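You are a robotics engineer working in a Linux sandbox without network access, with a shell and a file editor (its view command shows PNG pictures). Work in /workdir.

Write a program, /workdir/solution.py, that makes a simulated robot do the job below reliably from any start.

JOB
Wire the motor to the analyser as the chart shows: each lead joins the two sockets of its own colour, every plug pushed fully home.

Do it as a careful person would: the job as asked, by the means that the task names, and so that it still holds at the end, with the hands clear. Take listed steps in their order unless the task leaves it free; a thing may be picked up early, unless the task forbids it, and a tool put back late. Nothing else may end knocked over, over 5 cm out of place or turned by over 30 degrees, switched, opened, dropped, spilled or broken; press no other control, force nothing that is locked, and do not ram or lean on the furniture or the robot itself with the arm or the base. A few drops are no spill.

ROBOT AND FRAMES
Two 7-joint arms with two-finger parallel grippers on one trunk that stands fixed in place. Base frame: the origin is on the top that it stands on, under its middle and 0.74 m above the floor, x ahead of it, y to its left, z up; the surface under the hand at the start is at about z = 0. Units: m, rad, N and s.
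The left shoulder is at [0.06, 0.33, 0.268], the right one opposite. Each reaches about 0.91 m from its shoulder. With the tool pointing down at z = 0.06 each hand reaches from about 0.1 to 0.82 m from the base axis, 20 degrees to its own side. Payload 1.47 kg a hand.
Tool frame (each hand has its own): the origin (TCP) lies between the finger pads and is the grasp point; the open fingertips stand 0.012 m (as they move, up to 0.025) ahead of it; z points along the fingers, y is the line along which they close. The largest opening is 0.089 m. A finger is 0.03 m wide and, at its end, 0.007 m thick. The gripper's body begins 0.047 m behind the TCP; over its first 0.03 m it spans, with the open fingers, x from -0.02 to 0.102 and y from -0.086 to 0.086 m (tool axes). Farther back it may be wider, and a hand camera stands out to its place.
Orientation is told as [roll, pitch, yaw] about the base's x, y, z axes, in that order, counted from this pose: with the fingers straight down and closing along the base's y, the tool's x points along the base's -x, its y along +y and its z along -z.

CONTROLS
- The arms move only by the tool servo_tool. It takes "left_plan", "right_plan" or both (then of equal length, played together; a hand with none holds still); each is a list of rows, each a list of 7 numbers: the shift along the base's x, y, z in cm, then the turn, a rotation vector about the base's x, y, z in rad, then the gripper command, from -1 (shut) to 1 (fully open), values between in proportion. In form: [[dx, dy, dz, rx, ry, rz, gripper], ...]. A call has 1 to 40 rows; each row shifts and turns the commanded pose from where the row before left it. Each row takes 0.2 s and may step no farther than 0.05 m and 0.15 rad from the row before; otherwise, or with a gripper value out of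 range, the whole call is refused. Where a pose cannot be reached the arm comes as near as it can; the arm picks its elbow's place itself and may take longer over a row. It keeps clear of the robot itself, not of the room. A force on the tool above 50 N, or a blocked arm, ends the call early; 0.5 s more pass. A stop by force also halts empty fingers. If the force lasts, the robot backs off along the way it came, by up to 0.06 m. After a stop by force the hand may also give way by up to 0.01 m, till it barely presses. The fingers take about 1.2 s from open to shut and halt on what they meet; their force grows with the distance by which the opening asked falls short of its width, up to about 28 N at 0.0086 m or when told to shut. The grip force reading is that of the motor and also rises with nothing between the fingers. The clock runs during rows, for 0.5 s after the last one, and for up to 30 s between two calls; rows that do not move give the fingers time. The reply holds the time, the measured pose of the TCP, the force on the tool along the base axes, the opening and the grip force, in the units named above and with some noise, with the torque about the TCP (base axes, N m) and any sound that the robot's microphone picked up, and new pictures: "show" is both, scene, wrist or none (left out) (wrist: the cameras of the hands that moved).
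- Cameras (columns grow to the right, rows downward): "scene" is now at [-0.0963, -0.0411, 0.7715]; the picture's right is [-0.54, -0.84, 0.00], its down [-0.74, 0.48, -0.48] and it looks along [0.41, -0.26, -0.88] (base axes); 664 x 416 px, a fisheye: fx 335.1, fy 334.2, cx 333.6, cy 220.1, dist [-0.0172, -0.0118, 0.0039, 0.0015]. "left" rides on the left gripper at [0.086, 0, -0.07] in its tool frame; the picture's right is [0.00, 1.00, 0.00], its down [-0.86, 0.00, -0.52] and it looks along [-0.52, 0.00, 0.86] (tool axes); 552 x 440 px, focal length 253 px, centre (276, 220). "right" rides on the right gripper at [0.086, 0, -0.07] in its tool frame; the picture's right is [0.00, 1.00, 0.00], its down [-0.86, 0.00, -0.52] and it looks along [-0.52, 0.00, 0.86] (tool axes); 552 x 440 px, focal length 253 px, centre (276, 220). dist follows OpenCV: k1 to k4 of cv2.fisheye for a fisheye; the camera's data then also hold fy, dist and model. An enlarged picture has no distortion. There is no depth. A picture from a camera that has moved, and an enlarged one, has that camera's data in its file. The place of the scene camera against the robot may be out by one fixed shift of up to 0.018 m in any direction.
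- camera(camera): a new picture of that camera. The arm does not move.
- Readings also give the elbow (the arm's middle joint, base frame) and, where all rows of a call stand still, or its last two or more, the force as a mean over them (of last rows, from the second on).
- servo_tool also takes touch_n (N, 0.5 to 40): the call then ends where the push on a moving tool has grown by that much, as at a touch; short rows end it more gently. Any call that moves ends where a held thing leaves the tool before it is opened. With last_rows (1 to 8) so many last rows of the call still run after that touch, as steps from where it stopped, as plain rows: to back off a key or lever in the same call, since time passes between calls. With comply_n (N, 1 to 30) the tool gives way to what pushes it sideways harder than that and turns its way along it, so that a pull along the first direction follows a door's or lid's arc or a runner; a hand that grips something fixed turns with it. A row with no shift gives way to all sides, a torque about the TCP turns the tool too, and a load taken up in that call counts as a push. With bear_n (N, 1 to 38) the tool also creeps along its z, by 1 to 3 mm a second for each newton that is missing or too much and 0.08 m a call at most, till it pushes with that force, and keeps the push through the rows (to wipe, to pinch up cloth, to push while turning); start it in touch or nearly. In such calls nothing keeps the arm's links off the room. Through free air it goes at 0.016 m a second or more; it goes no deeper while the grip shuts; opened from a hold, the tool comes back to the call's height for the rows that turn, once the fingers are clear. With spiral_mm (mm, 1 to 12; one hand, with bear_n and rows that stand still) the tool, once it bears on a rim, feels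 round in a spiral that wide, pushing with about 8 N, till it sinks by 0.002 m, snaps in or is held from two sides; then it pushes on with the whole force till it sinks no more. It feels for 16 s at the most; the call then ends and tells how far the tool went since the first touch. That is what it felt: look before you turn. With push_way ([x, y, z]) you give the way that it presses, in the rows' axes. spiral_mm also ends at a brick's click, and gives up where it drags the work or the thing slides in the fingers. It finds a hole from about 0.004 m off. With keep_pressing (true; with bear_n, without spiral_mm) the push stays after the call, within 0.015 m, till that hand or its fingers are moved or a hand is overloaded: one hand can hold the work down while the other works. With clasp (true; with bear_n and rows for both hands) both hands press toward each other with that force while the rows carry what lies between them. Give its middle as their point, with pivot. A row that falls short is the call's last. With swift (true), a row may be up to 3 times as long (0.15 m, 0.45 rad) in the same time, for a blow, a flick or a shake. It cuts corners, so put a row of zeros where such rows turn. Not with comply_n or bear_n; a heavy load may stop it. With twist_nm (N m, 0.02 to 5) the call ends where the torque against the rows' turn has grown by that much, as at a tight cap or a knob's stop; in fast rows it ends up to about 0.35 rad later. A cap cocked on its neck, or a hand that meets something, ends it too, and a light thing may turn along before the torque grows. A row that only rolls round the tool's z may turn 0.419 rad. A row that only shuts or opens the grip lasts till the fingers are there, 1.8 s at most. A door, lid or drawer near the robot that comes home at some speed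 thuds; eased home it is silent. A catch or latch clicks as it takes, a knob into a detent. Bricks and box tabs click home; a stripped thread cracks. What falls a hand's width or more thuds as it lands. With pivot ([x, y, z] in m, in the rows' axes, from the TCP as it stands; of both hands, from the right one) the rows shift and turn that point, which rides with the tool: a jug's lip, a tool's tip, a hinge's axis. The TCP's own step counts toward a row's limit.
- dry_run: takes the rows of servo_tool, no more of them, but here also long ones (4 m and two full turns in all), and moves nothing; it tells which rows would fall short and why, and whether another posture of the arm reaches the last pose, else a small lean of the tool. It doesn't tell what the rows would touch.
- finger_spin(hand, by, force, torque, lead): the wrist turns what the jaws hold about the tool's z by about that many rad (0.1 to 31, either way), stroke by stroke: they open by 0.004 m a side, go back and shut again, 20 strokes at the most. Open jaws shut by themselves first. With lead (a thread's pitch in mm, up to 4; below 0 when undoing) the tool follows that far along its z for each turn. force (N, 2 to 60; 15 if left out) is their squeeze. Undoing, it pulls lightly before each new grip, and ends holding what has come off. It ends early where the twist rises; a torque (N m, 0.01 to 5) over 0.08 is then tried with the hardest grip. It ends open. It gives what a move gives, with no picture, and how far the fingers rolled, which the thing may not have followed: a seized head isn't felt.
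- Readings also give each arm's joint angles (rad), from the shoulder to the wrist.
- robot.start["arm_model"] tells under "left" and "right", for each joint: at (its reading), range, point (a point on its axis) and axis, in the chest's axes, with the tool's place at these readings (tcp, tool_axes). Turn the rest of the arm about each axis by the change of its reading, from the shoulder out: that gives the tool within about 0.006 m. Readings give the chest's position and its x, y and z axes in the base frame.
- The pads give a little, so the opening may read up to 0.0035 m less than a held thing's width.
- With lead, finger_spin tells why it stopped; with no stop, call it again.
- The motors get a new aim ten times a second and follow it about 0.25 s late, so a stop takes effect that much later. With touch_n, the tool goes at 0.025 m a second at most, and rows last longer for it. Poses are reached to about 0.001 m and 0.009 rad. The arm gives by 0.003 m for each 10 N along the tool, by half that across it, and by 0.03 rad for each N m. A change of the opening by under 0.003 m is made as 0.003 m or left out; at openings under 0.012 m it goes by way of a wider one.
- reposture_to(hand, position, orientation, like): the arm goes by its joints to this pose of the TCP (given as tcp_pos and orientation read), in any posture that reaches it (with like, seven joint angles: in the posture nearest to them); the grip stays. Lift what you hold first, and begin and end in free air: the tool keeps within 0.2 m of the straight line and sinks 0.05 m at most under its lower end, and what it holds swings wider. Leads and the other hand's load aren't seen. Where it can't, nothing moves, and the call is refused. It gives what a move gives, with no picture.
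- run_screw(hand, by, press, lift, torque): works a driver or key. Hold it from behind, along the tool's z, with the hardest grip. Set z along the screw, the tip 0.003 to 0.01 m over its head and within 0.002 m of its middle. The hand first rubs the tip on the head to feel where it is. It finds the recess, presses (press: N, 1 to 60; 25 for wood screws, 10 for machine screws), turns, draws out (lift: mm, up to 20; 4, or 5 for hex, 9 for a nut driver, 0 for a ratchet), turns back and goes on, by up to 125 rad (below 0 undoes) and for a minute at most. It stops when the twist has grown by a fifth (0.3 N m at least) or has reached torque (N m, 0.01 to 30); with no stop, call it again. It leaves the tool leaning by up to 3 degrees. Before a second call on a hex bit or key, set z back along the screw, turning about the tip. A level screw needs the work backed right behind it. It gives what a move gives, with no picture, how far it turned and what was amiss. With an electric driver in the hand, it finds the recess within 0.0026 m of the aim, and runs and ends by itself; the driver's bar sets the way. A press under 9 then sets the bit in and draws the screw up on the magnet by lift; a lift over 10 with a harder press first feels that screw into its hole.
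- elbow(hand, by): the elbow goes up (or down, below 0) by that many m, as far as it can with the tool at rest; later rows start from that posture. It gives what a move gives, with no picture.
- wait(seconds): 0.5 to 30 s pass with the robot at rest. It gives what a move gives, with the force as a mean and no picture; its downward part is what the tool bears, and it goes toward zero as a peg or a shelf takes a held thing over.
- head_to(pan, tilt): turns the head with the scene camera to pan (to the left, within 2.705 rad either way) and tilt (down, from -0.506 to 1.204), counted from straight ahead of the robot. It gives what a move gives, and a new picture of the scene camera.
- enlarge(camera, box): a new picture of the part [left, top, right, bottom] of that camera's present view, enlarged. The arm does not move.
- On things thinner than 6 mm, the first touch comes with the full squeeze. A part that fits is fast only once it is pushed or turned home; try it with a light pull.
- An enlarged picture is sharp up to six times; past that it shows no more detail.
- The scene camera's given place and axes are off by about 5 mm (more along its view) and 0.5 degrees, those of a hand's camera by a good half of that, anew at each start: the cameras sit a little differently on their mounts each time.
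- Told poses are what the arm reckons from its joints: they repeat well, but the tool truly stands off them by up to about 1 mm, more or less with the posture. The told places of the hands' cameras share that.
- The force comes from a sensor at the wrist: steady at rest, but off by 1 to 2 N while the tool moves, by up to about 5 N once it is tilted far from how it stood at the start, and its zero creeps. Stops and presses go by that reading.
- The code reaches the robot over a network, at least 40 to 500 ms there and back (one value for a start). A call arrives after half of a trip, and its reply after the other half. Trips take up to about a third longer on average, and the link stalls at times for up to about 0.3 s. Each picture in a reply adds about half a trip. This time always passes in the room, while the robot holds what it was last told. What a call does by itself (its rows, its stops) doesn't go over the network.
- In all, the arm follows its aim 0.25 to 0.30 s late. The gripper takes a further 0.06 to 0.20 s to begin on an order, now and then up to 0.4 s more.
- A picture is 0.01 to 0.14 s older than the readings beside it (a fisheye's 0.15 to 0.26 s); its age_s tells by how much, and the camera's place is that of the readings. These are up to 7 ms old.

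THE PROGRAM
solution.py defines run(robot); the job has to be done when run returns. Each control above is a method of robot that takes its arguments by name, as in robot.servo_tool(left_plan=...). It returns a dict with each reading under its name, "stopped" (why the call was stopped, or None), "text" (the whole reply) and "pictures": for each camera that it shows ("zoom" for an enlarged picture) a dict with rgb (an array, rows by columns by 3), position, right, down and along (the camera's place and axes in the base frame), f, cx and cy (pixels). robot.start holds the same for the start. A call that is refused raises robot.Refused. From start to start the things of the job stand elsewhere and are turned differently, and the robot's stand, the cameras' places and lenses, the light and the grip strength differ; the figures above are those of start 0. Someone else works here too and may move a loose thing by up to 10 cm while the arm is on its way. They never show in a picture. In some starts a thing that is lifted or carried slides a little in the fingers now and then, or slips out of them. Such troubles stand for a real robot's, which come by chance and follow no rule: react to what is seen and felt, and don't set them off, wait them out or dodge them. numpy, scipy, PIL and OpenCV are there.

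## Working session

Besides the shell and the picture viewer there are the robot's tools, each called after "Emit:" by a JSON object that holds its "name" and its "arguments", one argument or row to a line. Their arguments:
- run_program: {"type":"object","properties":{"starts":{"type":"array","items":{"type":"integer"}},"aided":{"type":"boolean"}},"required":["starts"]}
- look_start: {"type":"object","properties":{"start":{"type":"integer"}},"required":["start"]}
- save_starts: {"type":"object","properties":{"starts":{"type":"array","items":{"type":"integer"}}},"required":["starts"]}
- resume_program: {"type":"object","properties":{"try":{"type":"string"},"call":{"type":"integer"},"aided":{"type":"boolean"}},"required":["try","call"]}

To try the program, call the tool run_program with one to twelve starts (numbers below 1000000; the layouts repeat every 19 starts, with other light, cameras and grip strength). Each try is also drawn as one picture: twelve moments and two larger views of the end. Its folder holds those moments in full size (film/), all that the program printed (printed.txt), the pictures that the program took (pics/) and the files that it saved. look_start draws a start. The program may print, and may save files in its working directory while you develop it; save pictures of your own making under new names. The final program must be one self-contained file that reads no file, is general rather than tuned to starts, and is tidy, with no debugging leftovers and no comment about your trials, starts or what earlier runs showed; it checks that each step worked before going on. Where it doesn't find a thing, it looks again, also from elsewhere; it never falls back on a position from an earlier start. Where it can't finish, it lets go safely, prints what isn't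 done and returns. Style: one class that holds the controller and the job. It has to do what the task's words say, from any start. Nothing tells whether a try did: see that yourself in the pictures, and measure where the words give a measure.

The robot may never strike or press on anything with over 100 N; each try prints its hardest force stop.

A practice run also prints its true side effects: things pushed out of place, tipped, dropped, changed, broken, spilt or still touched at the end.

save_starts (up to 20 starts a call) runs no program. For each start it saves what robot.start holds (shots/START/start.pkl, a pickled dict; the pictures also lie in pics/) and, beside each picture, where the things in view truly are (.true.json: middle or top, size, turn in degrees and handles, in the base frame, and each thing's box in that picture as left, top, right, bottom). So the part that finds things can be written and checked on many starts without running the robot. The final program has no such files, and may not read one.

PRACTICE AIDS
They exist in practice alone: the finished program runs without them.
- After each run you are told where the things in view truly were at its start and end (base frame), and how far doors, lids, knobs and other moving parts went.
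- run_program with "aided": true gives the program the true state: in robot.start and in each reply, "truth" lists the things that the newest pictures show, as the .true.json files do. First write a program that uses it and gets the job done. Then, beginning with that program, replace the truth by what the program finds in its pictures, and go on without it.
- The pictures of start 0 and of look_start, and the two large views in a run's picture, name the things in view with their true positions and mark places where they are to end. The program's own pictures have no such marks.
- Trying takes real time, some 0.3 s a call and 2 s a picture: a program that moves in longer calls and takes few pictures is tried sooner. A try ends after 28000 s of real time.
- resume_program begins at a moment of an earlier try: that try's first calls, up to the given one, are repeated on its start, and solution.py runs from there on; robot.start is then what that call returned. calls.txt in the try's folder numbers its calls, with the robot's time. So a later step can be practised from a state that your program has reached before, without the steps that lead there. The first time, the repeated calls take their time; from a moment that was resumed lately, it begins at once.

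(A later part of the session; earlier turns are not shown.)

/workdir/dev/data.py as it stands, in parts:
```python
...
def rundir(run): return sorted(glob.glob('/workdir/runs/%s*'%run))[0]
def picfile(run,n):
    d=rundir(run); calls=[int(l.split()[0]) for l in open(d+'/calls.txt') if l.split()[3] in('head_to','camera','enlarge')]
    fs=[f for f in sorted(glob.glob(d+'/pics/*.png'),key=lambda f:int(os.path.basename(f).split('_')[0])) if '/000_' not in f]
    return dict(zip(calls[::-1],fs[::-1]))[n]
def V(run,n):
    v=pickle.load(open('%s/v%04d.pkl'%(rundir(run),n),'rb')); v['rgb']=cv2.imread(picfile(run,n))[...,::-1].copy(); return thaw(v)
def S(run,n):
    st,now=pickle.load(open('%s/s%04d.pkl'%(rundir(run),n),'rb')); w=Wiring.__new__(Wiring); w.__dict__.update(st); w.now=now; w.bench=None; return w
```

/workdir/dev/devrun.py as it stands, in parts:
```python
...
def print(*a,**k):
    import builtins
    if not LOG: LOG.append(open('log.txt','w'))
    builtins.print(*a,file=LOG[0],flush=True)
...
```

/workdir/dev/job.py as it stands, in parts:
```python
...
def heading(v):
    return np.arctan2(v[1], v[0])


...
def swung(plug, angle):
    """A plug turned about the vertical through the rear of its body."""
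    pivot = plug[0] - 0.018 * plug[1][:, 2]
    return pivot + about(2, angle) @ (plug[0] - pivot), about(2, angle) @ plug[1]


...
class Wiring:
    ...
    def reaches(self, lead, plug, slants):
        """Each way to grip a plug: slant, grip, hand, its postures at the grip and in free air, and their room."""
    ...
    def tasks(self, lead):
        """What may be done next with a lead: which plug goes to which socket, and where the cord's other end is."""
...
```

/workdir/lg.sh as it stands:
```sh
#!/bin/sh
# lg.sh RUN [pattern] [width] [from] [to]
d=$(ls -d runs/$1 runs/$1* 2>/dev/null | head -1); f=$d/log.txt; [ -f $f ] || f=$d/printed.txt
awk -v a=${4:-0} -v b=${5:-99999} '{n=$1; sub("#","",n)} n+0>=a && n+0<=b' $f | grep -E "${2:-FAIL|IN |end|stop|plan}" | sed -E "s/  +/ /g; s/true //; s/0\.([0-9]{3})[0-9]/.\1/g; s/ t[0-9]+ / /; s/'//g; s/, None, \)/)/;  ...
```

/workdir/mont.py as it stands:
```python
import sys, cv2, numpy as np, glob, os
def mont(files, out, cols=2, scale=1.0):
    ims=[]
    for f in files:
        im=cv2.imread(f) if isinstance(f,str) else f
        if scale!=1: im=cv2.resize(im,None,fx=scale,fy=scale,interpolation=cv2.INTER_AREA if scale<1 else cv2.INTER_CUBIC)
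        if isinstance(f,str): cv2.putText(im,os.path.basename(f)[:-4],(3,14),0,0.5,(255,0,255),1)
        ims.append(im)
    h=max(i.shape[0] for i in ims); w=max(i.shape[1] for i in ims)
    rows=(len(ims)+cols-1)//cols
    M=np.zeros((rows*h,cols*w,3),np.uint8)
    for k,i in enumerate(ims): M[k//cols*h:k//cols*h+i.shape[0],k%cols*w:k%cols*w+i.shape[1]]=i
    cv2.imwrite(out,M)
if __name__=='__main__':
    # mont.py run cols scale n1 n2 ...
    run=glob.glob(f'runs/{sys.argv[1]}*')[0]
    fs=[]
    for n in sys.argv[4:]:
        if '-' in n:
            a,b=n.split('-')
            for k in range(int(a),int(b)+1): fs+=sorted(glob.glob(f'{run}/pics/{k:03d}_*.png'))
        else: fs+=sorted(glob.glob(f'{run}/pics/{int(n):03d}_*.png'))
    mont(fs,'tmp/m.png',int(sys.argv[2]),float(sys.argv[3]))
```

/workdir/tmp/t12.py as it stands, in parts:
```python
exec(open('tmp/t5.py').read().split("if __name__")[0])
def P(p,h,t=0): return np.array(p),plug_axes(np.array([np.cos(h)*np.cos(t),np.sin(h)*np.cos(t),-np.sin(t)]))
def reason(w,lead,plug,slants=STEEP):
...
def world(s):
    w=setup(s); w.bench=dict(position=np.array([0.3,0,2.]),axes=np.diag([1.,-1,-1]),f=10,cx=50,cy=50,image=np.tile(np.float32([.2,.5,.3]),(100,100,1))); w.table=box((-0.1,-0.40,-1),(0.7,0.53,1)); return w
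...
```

View /workdir/tmp/m.png

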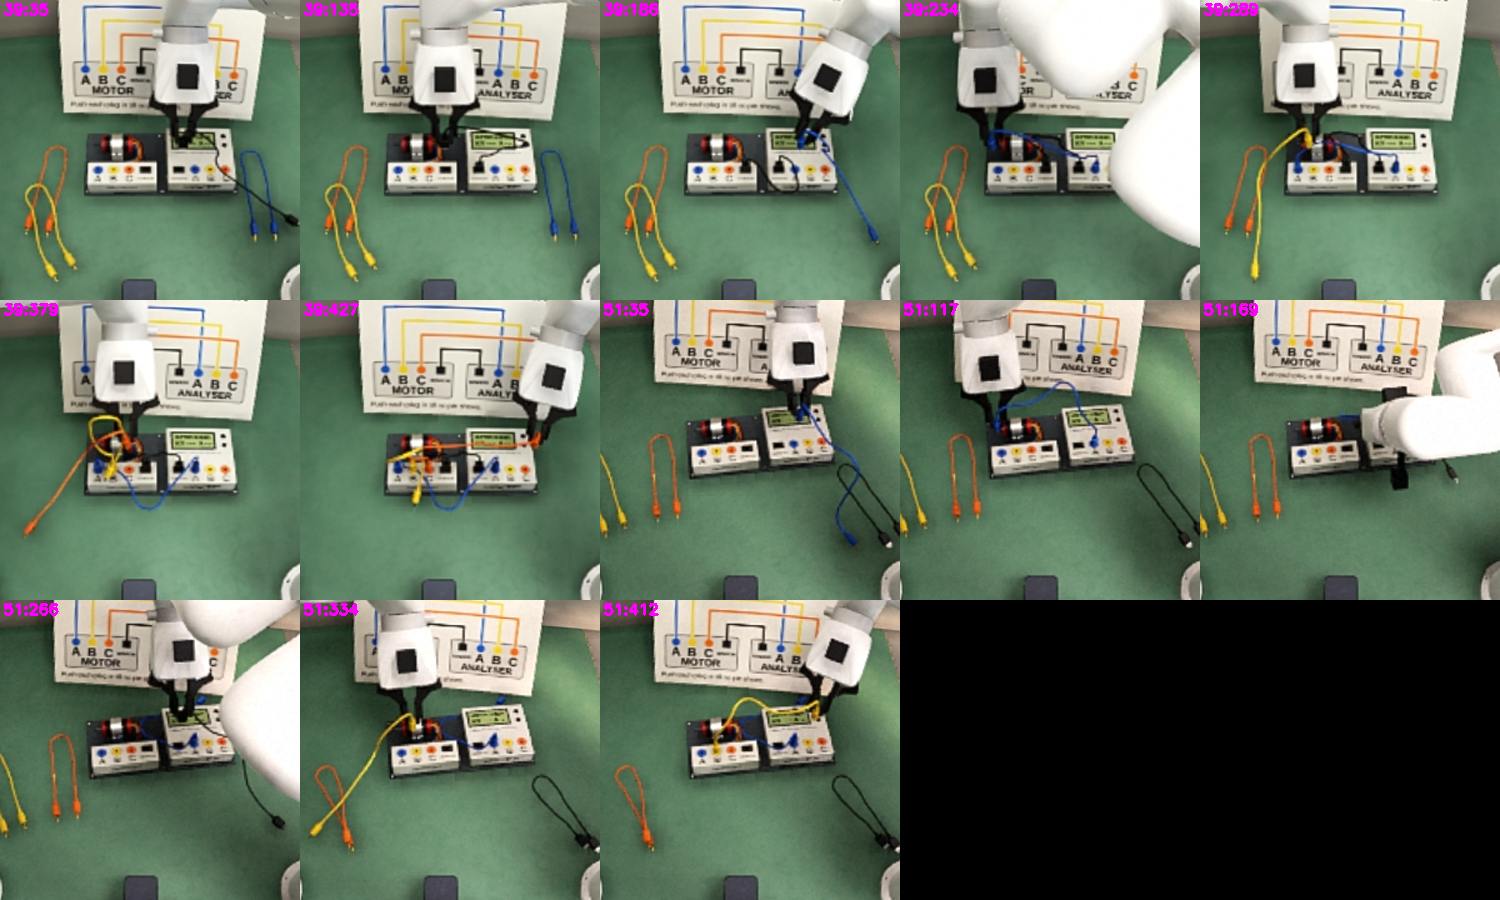

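```bash
cd /workdir; ./lg.sh 023_start51 . 150 103 157 | grep -v "seen\|spot\|track" | cut -c1-150; python3 - <<'EOF'
import sys; sys.path.insert(0,'/workdir/dev')
from data import *
ims=[]
for n in (119,136,149): 
    try: ims.append(cv2.imread(picfile('023_start51',n)))
    except KeyError: print(n)
ims.append(cv2.resize(cv2.imread(picfile('023_start51',117))[90:230,250:425],(552,440),interpolation=cv2.INTER_CUBIC))
mont(ims,'tmp/m.png',2,1)
for n in (149,): v=V('023_start51',n); print(v['tcp'],v['width'])
print(S('023_start51',151).now)
EOF
```

```text
#103 plan (blue, motor) [.153 -.206 .006] h-148 t15.8 r-3 (right, 28, 12) 0.1s
#115 gripped w.012 [-16.2 0.0 29.3] b28.9 [ .176 -.190 .027]
#117 carried w.012 [ 0.8 -1.4 -0.4]
#119 look [-16.3 -0.0 27.7] b29.4 err [-0.8 0.4 1. ] yaw187 tilt87 rig [ 4.5 -0.8 2.6] tip [-4.5 2. 14.5] [0.05 0.27 0.67 0.74]
#121 touch 4 [.348 .080 .086] [ 0.7 -0.9 0.7]
#124 look [-16.3 0.2 28.3] b29.6 err [ 0.3 -0.5 0.8] yaw188 tilt88 rig [ 5.8 -0.4 2.1] tip [-2.3 -0.3 0.7] [0.19 0.43 0.7 0.73]
#126 look [-16.3 0.3 27.8] b30.1 err [-0. -0.7 0.8] yaw188 tilt88 rig [ 5.7 -0.5 2.3] tip [-3.2 -0.1 1.5] [0.2 0.45 0.7 0.71]
#127 touch 7 [0.355 .080 0.079 ] [ 0.8 -1.6 -0.4]
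#134 press 10 False z0 79.0 0.0:-0,-2,3 0.0:-1,-1,5 -0.1:-0,-2,6 -0.7:-1,-3,8 -1.2:-0,-2,10 -1.5:-1,-2,12 -1.4,2,2
#135 entered | err [-0.9 2.1 -5. ] yaw188 tilt88
 #146 [heard: snap]
#147 press 30 True z0 81.3 0.0:-1,1,3 0.0:-0,0,5 0.0:-1,-1,7 -0.3:-2,-2,11 -0.3:-1,-1,11 -1.0:-2,-2,14 -1.2:-2,-2,15 -5.2:-0,0,9 -5.2,3,2
#149 IN (blue, motor) | err [-1.9 2.1 0. ] yaw188 tilt89
 #150 [heard: pop]
#151 == 
#155 stock bla2 blu0 ora2 yel2 0.6s
136
[0.3448 0.078  0.0753] 0.0188
{'stopped': None, 'text': 't: 264.0\nleft_tcp_pos: [0.4679, 0.3439, 0.4105]\nleft_orientation: [-0.031, -0.002, -2.281]\nleft_ft_force: [-0.2, 0.4, -0.2]\nleft_mean force: [-0.18, 0.42, -0.16]\nleft_torque: [-0.05, -0.03, 0.02]\nleft_width: 0.0888\nleft_grip_force: 0.0\nleft_joint angles: [0.511, -0.202, -0.457, 1.702, -0.106, 1.648, 0.918]\nleft_elbow: [0.06, 0.356, 0.565]\nright_tcp_pos: [0.3715, 0.0812, 0.1941]\nright_orientation: [-0.007, -0.515, -3.002]\nright_ft_force: [0.7, -1.7, -0.7]\nright_mean force: [0.59, -1.65, -0.82]\nright_torque: [0.16, 0.12, -0.08]\nright_width: 0.0188\nright_grip_force: 0.2\nright_joint angles: [0.3, 0.606, 0.658, 1.445, 0.009, 1.567, 0.792]\nright_elbow: [0.243, -0.2401, 0.4849]\nchest position: [-0.0001, -0.0, 0.2681]\nchest axes: [[1.0, 0.0, 0.0], [0.0, 1.0, 0.0], [0.0, 0.0, 1.0]]\nhead pan, tilt: [-0.002, 1.15]', 't': 264.0, 'left_tcp_pos': [0.4679, 0.3439, 0.4105], 'left_orientation': [-0.031, -0.002, -2.281], 'left_ft_force': [-0.2, 0.4, -0.2], 'left_mean force': [-0.18, 0.42, -0.16], 'left_torque': [-0.05, -0.03, 0.02], 'left_width': 0.0888, 'left_grip_force': 0.0, 'left_joint angles': [0.511, -0.202, -0.457, 1.702, -0.106, 1.648, 0.918], 'left_elbow': [0.06, 0.356, 0.565], 'right_tcp_pos': [0.3715, 0.0812, 0.1941], 'right_orientation': [-0.007, -0.515, -3.002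], 'right_ft_force': [0.7, -1.7, -0.7], 'right_mean force': [0.59, -1.65, -0.82], 'right_torque': [0.16, 0.12, -0.08], 'right_width': 0.0188, 'right_grip_force': 0.2, 'right_joint angles': [0.3, 0.606, 0.658, 1.445, 0.009, 1.567, 0.792], 'right_elbow': [0.243, -0.2401, 0.4849], 'chest position': [-0.0001, -0.0, 0.2681], 'chest axes': [[1.0, 0.0, 0.0], [0.0, 1.0, 0.0], [0.0, 0.0, 1.0]], 'head pan, tilt': [-0.002, 1.15], 'truth': [{'name': 'blue phase lead', 'centre': [0.362, 0.009, 0.16], 'corners': [[0.357, 0.093, 0.117], [0.362, -0.106, 0.077], [0.362, -0.106, 0.077], [0.357, 0.093, 0.117]], 'top_z': 0.218}, {'name': 'blue phase plug', 'centre': [0.36, 0.101, 0.096], 'size': [0.013, 0.013, 0.048], 'yaw': -132.0, 'tilt': 21, 'foot_top_z': [0.07, 0.121]}, {'name': 'yellow phase lead', 'centre': [0.298, 0.301, 0.003], 'corners': [[0.214, 0.286, 0.006], [0.231, 0.247, 0.006], [0.367, 0.319, 0.002], [0.356, 0.345, 0.002]], 'top_z': 0.006}, {'name': 'yellow phase plug', 'centre': [0.193, 0.276, 0.006], 'size': [0.013, 0.013, 0.048], 'yaw': 114.0, 'tilt': 90, 'foot_top_z': [0.0, 0.013]}, {'name': 'yellow phase plug', 'centre': [0.21, 0.238, 0.006], 'size': [0.013, 0.013, 0.048], 'yaw': 114.0, 'tilt': 90, 'foot_top_z': [0.0, 0.013]}, {'name': 'orange phase lead', 'centre': [0.336, 0.165, 0.003], 'corners': [[0.251, 0.172, 0.006], [0.258, 0.131, 0.006], [0.408, 0.165, 0.002], [0.403, 0.193, 0.002]], 'top_z': 0.006}, {'name': 'orange phase plug', 'centre': [0.228, 0.169, 0.006], 'size': [0.013, 0.013, 0.048], 'yaw': 99.0, 'tilt': 90, 'foot_top_z': [0.0, 0.013]}, {'name': 'orange phase plug', 'centre': [0.235, 0.127, 0.006], 'size': [0.013, 0.013, 0.048], 'yaw': 99.0, 'tilt': 90, 'foot_top_z': [0.0, 0.013]}, {'name': 'sensor lead', 'centre': [0.269, -0.254, 0.003], 'corners': [[0.186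, -0.278, 0.006], [0.207, -0.314, 0.006], [0.339, -0.229, 0.002], [0.321, -0.206, 0.002]], 'top_z': 0.006}, {'name': 'sensor plug', 'centre': [0.169, -0.288, 0.006], 'size': [0.017, 0.012, 0.043], 'yaw': 120.0, 'tilt': 90, 'foot_top_z': [0.0, 0.012]}, {'name': 'sensor plug', 'centre': [0.189, -0.324, 0.006], 'size': [0.017, 0.012, 0.043], 'yaw': 120.0, 'tilt': 90, 'foot_top_z': [0.0, 0.012]}, {'name': 'motor test rig', 'centre': [0.39, -0.04, 0.027], 'size': [0.31, 0.144, 0.053], 'yaw': -83.0, 'tilt': 0, 'foot_top_z': [0.0, 0.053]}, {'name': 'wiring chart', 'centre': [0.641, -0.013, 0.133], 'size': [0.42, 0.193, 0.265], 'yaw': -96.0, 'tilt': 0, 'foot_top_z': [0.0, 0.265]}]}
```

View /workdir/tmp/m.png

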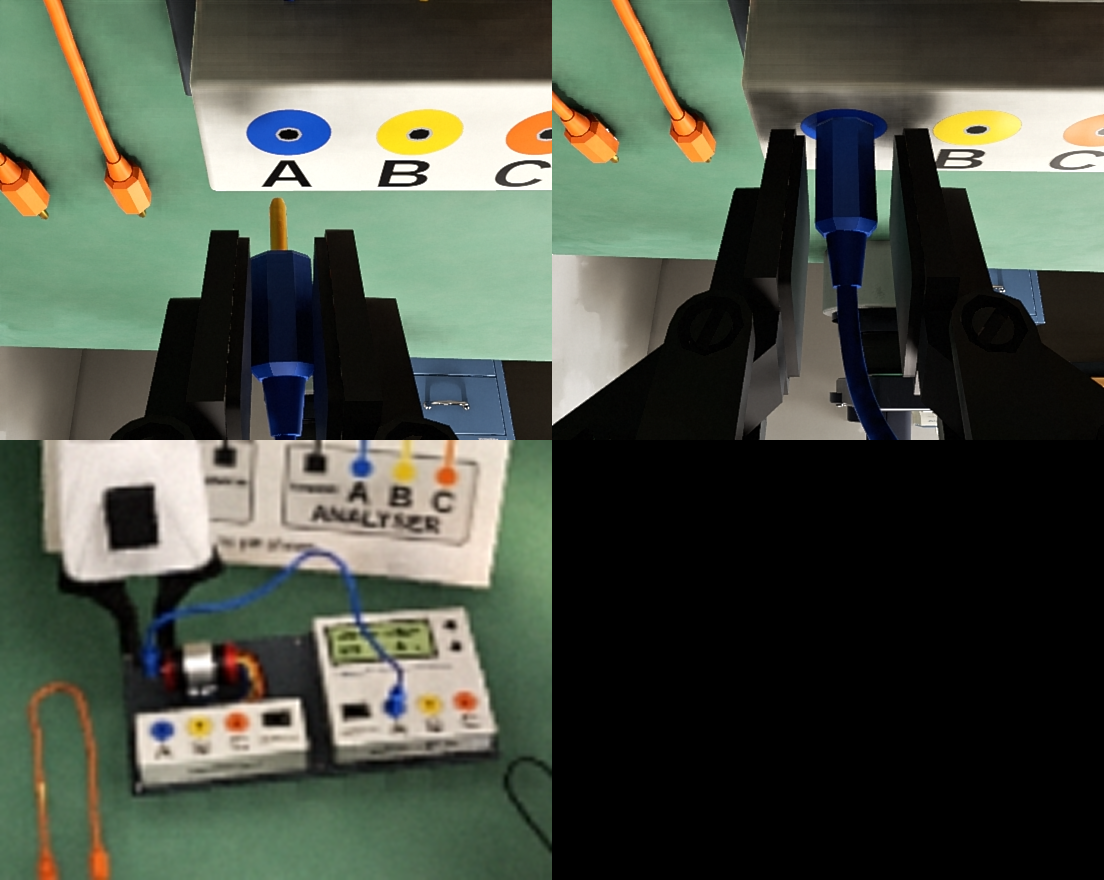

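```bash
cd /workdir; ./lg.sh 023_start38 "laid|grip|touch|FAIL|carried" 110 30 40;  ./lg.sh 023_start38 "laid|grip|touch|FAIL|carried" 110 145 158; ./lg.sh 023_start38 "laid|grip|touch|FAIL|carried" 110 438 454; ./lg.sh 023_start51 "laid|grip|touch|FAIL|carried" 110 296 312; python3 - <<'EOF'
import sys; sys.path.insert(0,'/workdir/dev')
from data import *
ims=[]
for run,a,b in (('023_start38',149,158),('023_start38',441,454),('023_start51',299,312)):
    N=[int(l.split()[0]) for l in open(rundir(run)+'/calls.txt') if l.split()[3]=='enlarge' and a<=int(l.split()[0])<=b]
    for n in N[:3]:
        v=V(run,n); im=cv2.resize(v['rgb'][...,::-1],None,fx=.6,fy=.6); cv2.putText(im,str(n),(3,14),0,0.5,(255,0,255),2); ims.append(im)
        t=min([t for t in v['truth'] if 'plug' in t['name']],key=lambda t:np.linalg.norm(t['centre']-v['tcp'])); print(n,v['tcp'],t['centre'],t['yaw']+90,90-t['tilt'])
    ims+=[ims[0]*0]*(3-len(N[:3]))
mont(ims,'tmp/m.png',3,1)
EOF
```

```text
#33 gripped w.012 [-19.6 0.0 13.1] b90.1 [ .258 -.144 .026]
#35 carried w.012 [-0.2 -0.4 -0.1]
#36 touch 6 [ .190 -.117 .026] [-0.1 -0.3 0.5]
#36 laid [ .190 -.117 .026]
#39 FAIL the fingers have not shut on the blue plug [wire, change_grip, shut_on]
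#147 gripped w.017 [-22.0 0.0 20.0] b70.7 [ .161 -.183 .030]
#149 carried w.017 [-0.3 -0.5 2.4]
#150 touch 6 [ .144 -.145 .028] [-0.1 -0.6 2.8]
#150 laid [ .144 -.145 .028]
#153 gripped w.017 [-20.8 0.0 29.3] b34.9 [ .151 -0.139 .026]
#157 gripped w.016 [-22.1 0.0 28.9] b34.9 [ .152 -.136 .028]
#158 FAIL the black plug does not stay in its place [wire, change_grip]
#439 gripped w.012 [-20.3 0.0 14.1] b89.6 [.241 .059 .026]
#441 carried w.012 [-0.2 0.8 0.1]
#442 touch 6 [.165 .097 .027] [-0.2 0.5 0.8]
#442 laid [.165 .097 .027]
#445 gripped w.013 [-20.4 0.0 29.2] b35.2 [.169 .083 .026]
#449 gripped w.012 [-20.1 0.0 28.7] b34.6 [.173 .074 .026]
#453 gripped w.013 [-20.3 0.0 29.6] b34.8 [0.178 .064 .026]
#454 FAIL the orange plug does not stay in its place [wire, change_grip]
#297 gripped w.012 [-20.0 0.0 12.2] b89.9 [.235 .129 .026]
#299 carried w.012 [-0.3 -0.7 3.3]
#300 touch 6 [.171 .174 .040] [ 0.4 -1. 1.3]
#300 laid [.171 .174 .040]
#303 gripped w.013 [-20.3 0.0 28.9] b34.8 [.187 .181 .026]
#307 gripped w.012 [-20.2 0.0 29.0] b35.0 [.181 .182 .026]
#311 gripped w.012 [-20.3 0.0 28.6] b34.9 [.180 .184 .026]
#312 FAIL the orange plug does not stay in its place [wire, change_grip]
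154 [ 0.1513 -0.139   0.0268] [0.143, -0.148, 0.006] 44.0 0
158 [ 0.1529 -0.1368  0.0281] [0.144, -0.146, 0.006] 45.0 0
446 [0.1699 0.0834 0.0269] [0.167, 0.091, 0.007] -66.0 0
450 [0.1732 0.0744 0.0266] [0.17, 0.081, 0.006] 134.0 0
454 [0.178  0.0644 0.0268] [0.177, 0.068, 0.007] 91.0 1
304 [0.1875 0.1811 0.0268] [0.17, 0.174, 0.02] 202.0 -4
308 [0.1811 0.1824 0.0267] [0.168, 0.177, 0.02] 202.0 -4
312 [0.1803 0.1846 0.0268] [0.167, 0.179, 0.02] 202.0 -4
```

View /workdir/tmp/m.png

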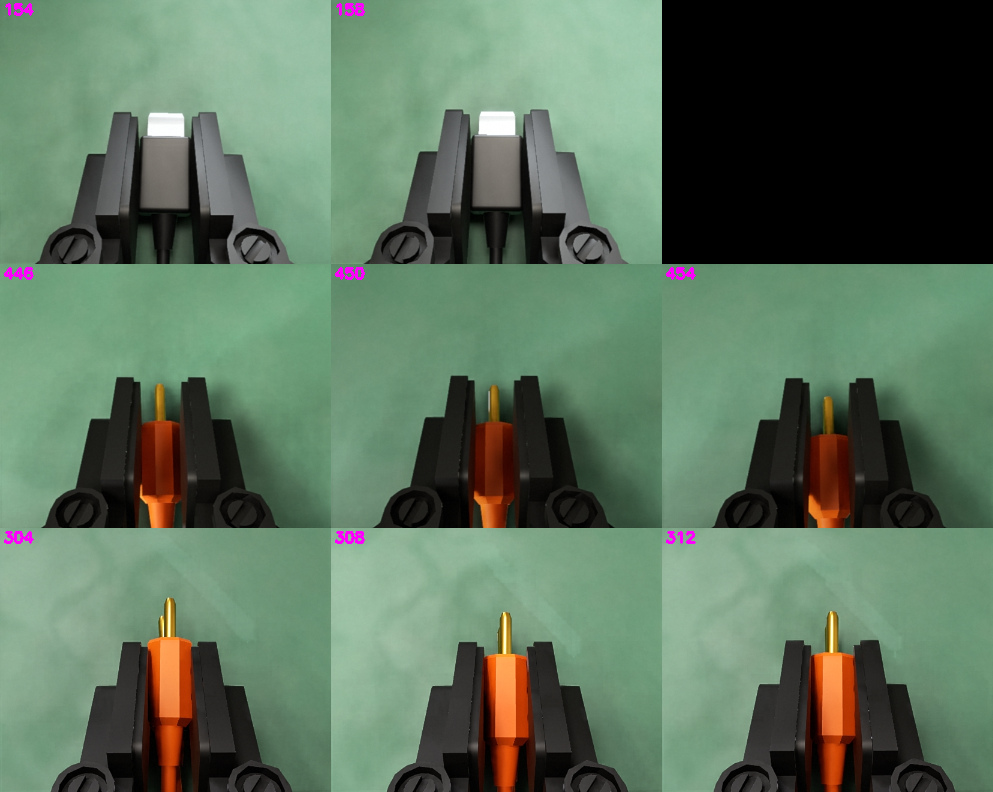

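```bash
cd /workdir; cat > tmp/t24.py <<'EOF'
exec(open('tmp/t12.py').read().split("if __name__")[0].replace("exec(open('tmp/t5.py').read().split(\"","")) if 0 else None
src=open('tmp/t12.py').read(); exec(src[:src.rindex("if __name__")])
from collections import Counter
C=Counter()
for s in range(19):
    w=world(s); out=[]
    for lead in LEADS:
        res=None
        for psi in (0,0.25,-0.25,0.5,-0.5):
            for task in w.tasks(lead):
                r=max([spare.max() for *_,spare in w.reaches(lead,swung(task.plug,psi),SLANTS)]+[-1])
                if r>0.004 and res is None: res=psi
        C[res if res is None else abs(res)]+=1
        if res is None: out.append('%s %s %s'%(lead,[(p[0][:2].round(2).tolist(),round(np.degrees(heading(p[1][:,2])))) for p in w.loose[lead]],[reason(w,lead,p,SLANTS[:2]) for p in w.loose[lead]]))
    if out: print(s,w.rig[0][:2].round(2),*out,sep='\n    ')
print(C)
EOF
python3 tmp/t24.py
```

```text
0
    [ 0.38 -0.05]
    blue [([0.25, -0.14], 171), ([0.24, -0.19], 171)] [['l:rig7:-25@0.0', 'r:rig7:-9@0.0'], ['r:rig7:-17@0.0', 'l:rig7:-9@0.0']]
2
    [ 0.35 -0.02]
    blue [([0.29, -0.23], -155), ([0.3, -0.27], -155)] [['l:rig7:-18@0.0', 'r:rig7:-16@0.0'], ['r:chart6:-27@0.0', 'l:rig7:3@0.0']]
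    orange [([0.17, 0.14], -171), ([0.17, 0.1], -171)] [['r:rig7:-10@0.0', 'l:rig7:-1@0.0'], ['r:rig7:-23@0.0', 'l:rig7:-9@0.0']]
3
    [0.25 0.01]
    orange [([0.34, 0.26], 146), ([0.31, 0.22], 146)] [['r:air-156', 'l:air-156'], ['r:air-156', 'l:air-156']]
5
    [0.32 0.04]
    blue [([0.17, -0.08], 169), ([0.16, -0.12], 169)] [['r:rig7:-25@0.0', 'r:rig7:-9@0.0'], ['r:rig7:-16@0.0', 'l:rig7:-7@0.0']]
    orange [([0.31, 0.28], 168), ([0.3, 0.24], 168)] [['l:air-156', 'l:air-156'], ['l:air-156', 'r:air-156']]
9
    [ 0.37 -0.01]
    orange [([0.27, 0.21], 143), ([0.25, 0.18], 143)] [['r:rig7:-25@0.0', 'r:rig7:-17@0.0'], ['l:rig7:-25@0.0', 'r:rig7:-9@0.0']]
11
    [ 0.21 -0.03]
    blue [([0.29, -0.22], 176), ([0.29, -0.26], 176)] [['r:air-156', 'r:air-156'], ['r:air-156', 'r:air-156']]
12
    [ 0.36 -0.05]
    blue [([0.22, -0.17], 172), ([0.22, -0.21], 172)] [['l:rig7:-25@0.0', 'l:rig7:-9@0.0'], ['r:rig7:-16@0.0', 'l:rig7:-8@0.0']]
Counter({0: 57, None: 9, 0.25: 6, 0.5: 4})
```

```bash
cd /workdir; ls; ls dev dev/parts; wc -l dev/parts/*.py; cat build.sh; cat dev/parts/00_head.py dev/parts/05_things.py dev/parts/10_geometry.py
```

```text
build.sh
ca.py
dev
lg.sh
mont.py
pics
runs
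sc.py
shots
show.py
solution.py
start0
tmp
dev:
__pycache__
data.py
devrun.py
job.py
kin.py
kin0.py
lib0.py
lib1.py
parts
vis0.py

dev/parts:
00_head.py
05_things.py
10_geometry.py
12_views.py
14_vision.py
16_plugs.py
20_class.py
30_arm.py
40_look.py
45_survey.py
50_find.py
55_plan.py
60_handle.py
70_job.py
   55 dev/parts/00_head.py
   44 dev/parts/05_things.py
   94 dev/parts/10_geometry.py
   25 dev/parts/12_views.py
  214 dev/parts/14_vision.py
   66 dev/parts/16_plugs.py
   30 dev/parts/20_class.py
  218 dev/parts/30_arm.py
   33 dev/parts/40_look.py
  111 dev/parts/45_survey.py
  133 dev/parts/50_find.py
  170 dev/parts/55_plan.py
  189 dev/parts/60_handle.py
   96 dev/parts/70_job.py
 1478 total
#!/bin/sh
cat /workdir/dev/parts/*.py > /workdir/dev/job.py
"""Wires the motor to the analyser: every lead into the two sockets of its colour."""
from itertools import islice, permutations
from types import SimpleNamespace

import cv2
import numpy as np
from scipy.spatial.transform import Rotation

HANDS = ("left", "right")
UP = np.array([0.0, 0.0, 1.0])
STILL = np.zeros(6)

# How hard the arm holds the tool against a push from below and from the side (N/m).
STIFFNESS, SIDE_STIFFNESS = 2700, 8000

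# The arm at zero angles, from its shoulder.
MIRROR = {"left": -1.0, "right": 1.0}
ELBOW = np.array([0.0525, 0.0, 0.293])
WRIST = np.array([-0.025, 0.0, 0.6355])
TCP = np.array([-0.101, 0.0, 0.8823])
JOINT_POINTS = np.array([[0, 0, 0], [0, 0, 0], [0, 0, 0], ELBOW, WRIST, WRIST, TCP])
TOOL_AT_ZERO = np.diag([-1.0, -1.0, 1.0])
TOOL_DOWN = np.diag([-1.0, 1.0, -1.0])
PARKED = np.array([0.5, -0.2, -0.45, 1.7, -0.1, 1.65, -1.5])

# Balls that fill the links (link, x, y, z, radius) and the gripper's body (tool x, y, z, radius).
LINK_BALLS = np.array([
    [0, 0, 0, -0.245, 0.065], [0, 0, 0, -0.19, 0.052], [0, 0, 0, -0.14, 0.052],
    [1, 0, 0, -0.08, 0.054], [1, 0, 0, 0, 0.056], [1, 0, 0.05, 0, 0.052],
    [2, 0, 0.09, 0, 0.055], [2, 0, 0.09, 0.06, 0.052], [2, 0, 0.085, 0.125, 0.055],
    [2, 0, 0.01, 0.135, 0.054], [2, 0, 0, 0.19, 0.05],
    [3, 0.015, 0, 0.24, 0.052], [3, 0.0525, 0, 0.293, 0.054],
    [4, 0.0525, -0.075, 0.293, 0.052], [4, 0.015, -0.075, 0.345, 0.05],
    [4, -0.025, -0.07, 0.395, 0.052], [4, -0.025, -0.01, 0.41, 0.048],
    [5, -0.025, 0, 0.47, 0.044], [5, -0.025, -0.01, 0.52, 0.046],
    [5, -0.025, -0.045, 0.575, 0.04], [5, -0.025, -0.055, 0.6355, 0.044],
    [6, -0.025, 0, 0.6355, 0.046], [6, -0.101, 0, 0.62, 0.046],
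    [6, -0.09, 0, 0.665, 0.048], [6, -0.101, 0, 0.71, 0.043]])
HAND_BALLS = np.array([
    [0, 0.018, -0.135, 0.039], [0, -0.018, -0.135, 0.039], [0, 0.022, -0.1, 0.036], [0, -0.022, -0.1, 0.036],
    [0, 0.024, -0.068, 0.033], [0, -0.024, -0.068, 0.033], [0, 0.05, -0.165, 0.012], [0, -0.05, -0.165, 0.012],
    [-0.046, 0, -0.095, 0.018], [-0.046, 0, -0.11, 0.018], [0.093, 0, -0.082, 0.021], [0.06, 0, -0.105, 0.014],
    [0, 0.055, -0.045, 0.014], [0, -0.055, -0.045, 0.014], [0, 0.03, -0.028, 0.016], [0, -0.03, -0.028, 0.016]])
BALL_LINK = np.r_[LINK_BALLS[:, 0].astype(int), np.full(len(HAND_BALLS), 7)]
BALL_RADIUS = np.r_[LINK_BALLS[:, 4], HAND_BALLS[:, 3]]
BALL_MARGIN = np.where(BALL_LINK < 7, 0.02, 0.006)
SELF_PAIRS = np.nonzero((BALL_LINK[:, None] <= 2) & (BALL_LINK[None, :] >= 5))

# The gripper: the middles of the pads' round tip corners, and balls that fill a finger (y from its pad).
FULL_WIDTH = 0.0888
PAD_CORNERS = np.array([[-0.011, 0.0, 0.021], [0.011, 0.0, 0.021]])
FINGER_BALLS = np.array([[x, 0.0045, z, 0.0045] for x in (-0.011, 0, 0.011) for z in (0.021, 0.012, 0.002, -0.01)]
                        + [[0, 0.008, z, 0.009] for z in (0.003, -0.008)])
CAMERA_PLACE = np.array([0.086, 0.0, -0.07])

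# The camera post between the arms, and the height below which cords may arch.
POST_BOXES = [((-0.05, -0.05, 0), (0.045, 0.05, 0.05)), ((-0.1, -0.035, 0.05), (0.068, 0.035, 0.115)),
              ((-0.16, -0.035, 0.1), (0.02, 0.035, 0.9))]
CORD_HEIGHT = 0.16

# The rig, from the middle of its foot: x away from the row of sockets, y toward the motor.
FACE = 0.044
ROW = -0.037
ROUND_SOCKETS = {"motor": (0.125, 0.095, 0.065), "analyser": (-0.064, -0.094, -0.124)}
FLAT_SOCKETS = {"motor": 0.0325, "analyser": -0.032}
RIG_BOXES = [((-0.072, -0.155, 0), (0.072, 0.155, 0.008)), ((-0.063, -0.146, 0), (0.06, 0.146, FACE)),
             ((0.005, 0.05, 0), (0.06, 0.15, 0.053))]

# The chart: half its width, the length of its board, and how far that leans back.
CHART_HALF, CHART_LENGTH, CHART_LEAN = 0.21, 0.283, 0.36

# Hue of each paint in degrees: where it starts, is sure, stops being sure and ends.
HUES = {"blue": (190, 203, 240, 255), "yellow": (37, 43, 64, 74), "orange": (4, 10, 33, 39),
        "gold": (15, 28, 62, 80), "green": (85, 105, 170, 185)}
PHASES = ("blue", "yellow", "orange")

LEADS = ("black", "blue", "orange", "yellow")
PIN = {"black": 0.009, "blue": 0.014, "yellow": 0.014, "orange": 0.014}

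# Places round the rig, in its axes, at which a lost plug is looked for.
HIDING_PLACES = np.array([(-0.1, 0.1, 0), (-0.1, -0.1, 0), (0.05, 0.2, 0), (0.05, -0.2, 0), (0.08, 0, 0),
                          (-0.15, 0.3, 0), (-0.15, -0.3, 0)])

# How far edges are looked for, step by step, from a rough and from a good guess.
ROUGH = (0.008, 0.006, 0.005, 0.004, 0.003, 0.002, 0.0012)
NEAR = (0.004, 0.003, 0.002, 0.0012, 0.0008)

# How far a plug may have slid along itself in the fingers.
SLIDES = (0, -0.006, 0.006)

# Angles between the fingers and the pin, for putting a plug in and for moving it to a better place.
# Below zero, the hand is turned half round.
SLANTS = np.radians([35, 43, 28])
STEEP = np.radians([90, 70, 105])
ANY_SLANT = np.radians([90, -90, 70, -110, 110, -70, 50, -130])
AMPLE = 0.006

MOST_SETBACKS = 9


def unit(v):
    v = np.asarray(v, float)
    return v / np.maximum(np.linalg.norm(v, axis=-1, keepdims=True), 1e-12)


def about(axis, angle):
    """Rotation matrices about the x, y or z axis (0, 1, 2), for any array of angles."""
    angle = np.asarray(angle, float)
    out = np.zeros(angle.shape + (3, 3))
    i, j = (axis + 1) % 3, (axis + 2) % 3
    out[..., axis, axis] = 1
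    out[..., i, i] = out[..., j, j] = np.cos(angle)
    out[..., j, i] = np.sin(angle)
    out[..., i, j] = -out[..., j, i]
    return out


def apply(R, v):
    return (R @ np.asarray(v, float)[..., None])[..., 0]


def turned(vector):
    return Rotation.from_rotvec(vector).as_matrix()


def turn_between(a, b):
    return Rotation.from_matrix(b @ a.T).as_rotvec()


def joined(outer, inner):
    """The pose `inner`, given in the axes of the pose `outer`, in those that `outer` is given in."""
    return outer[0] + outer[1] @ inner[0], outer[1] @ inner[1]


def inverse(pose):
    return -pose[1].T @ pose[0], pose[1].T


def raised(pose, height):
    return pose[0] + height * UP, pose[1]


def wrapped(angle):
    return (angle + np.pi) % (2 * np.pi) - np.pi


def heading(v):
    return np.arctan2(v[1], v[0])


def tool_axes(yaw, lean):
    """Fingers leaning toward the camera's side, which faces the robot at yaw 0."""
    return about(2, yaw) @ about(1, lean) @ TOOL_DOWN


def nearest_hands(point):
    return HANDS if point[1] > 0 else HANDS[::-1]


def best_of(plans):
    """The first plan with ample room, else the roomiest one that has any."""
    best = None
    for plan in plans:
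        if plan.room > (best.room + 0.002 if best else 0):
            best = plan
            if best.room > AMPLE:
                break
    return best


def box(low, high, origin=(0, 0, 0), axes=np.eye(3)):
    low, high = np.array(low, float), np.array(high, float)
    return origin + axes @ (low + high) / 2, axes, (high - low) / 2


def box_gap(points, boxes):
    """Signed distance from each point to the nearest box."""
    gap = np.full(points.shape[:-1], np.inf)
    for centre, axes, half in boxes:
        out = np.abs((points - centre) @ axes) - half
        gap = np.minimum(gap, np.sqrt((np.maximum(out, 0) ** 2).sum(-1)) + np.minimum(out.max(-1), 0))
    return gap


def steps(poses, shift, turn):
    """The straight way through the poses in short steps, without the first pose."""
    out = []
    for (p0, R0), (p1, R1) in zip(poses, poses[1:]):
        w = turn_between(R0, R1)
        n = int(np.ceil(max(np.linalg.norm(p1 - p0) / shift, np.linalg.norm(w) / turn, 1e-6)))
        out += [(p0 + (p1 - p0) * t, turned(w * t) @ R0) for t in np.arange(1, n + 1) / n]
    return out
```

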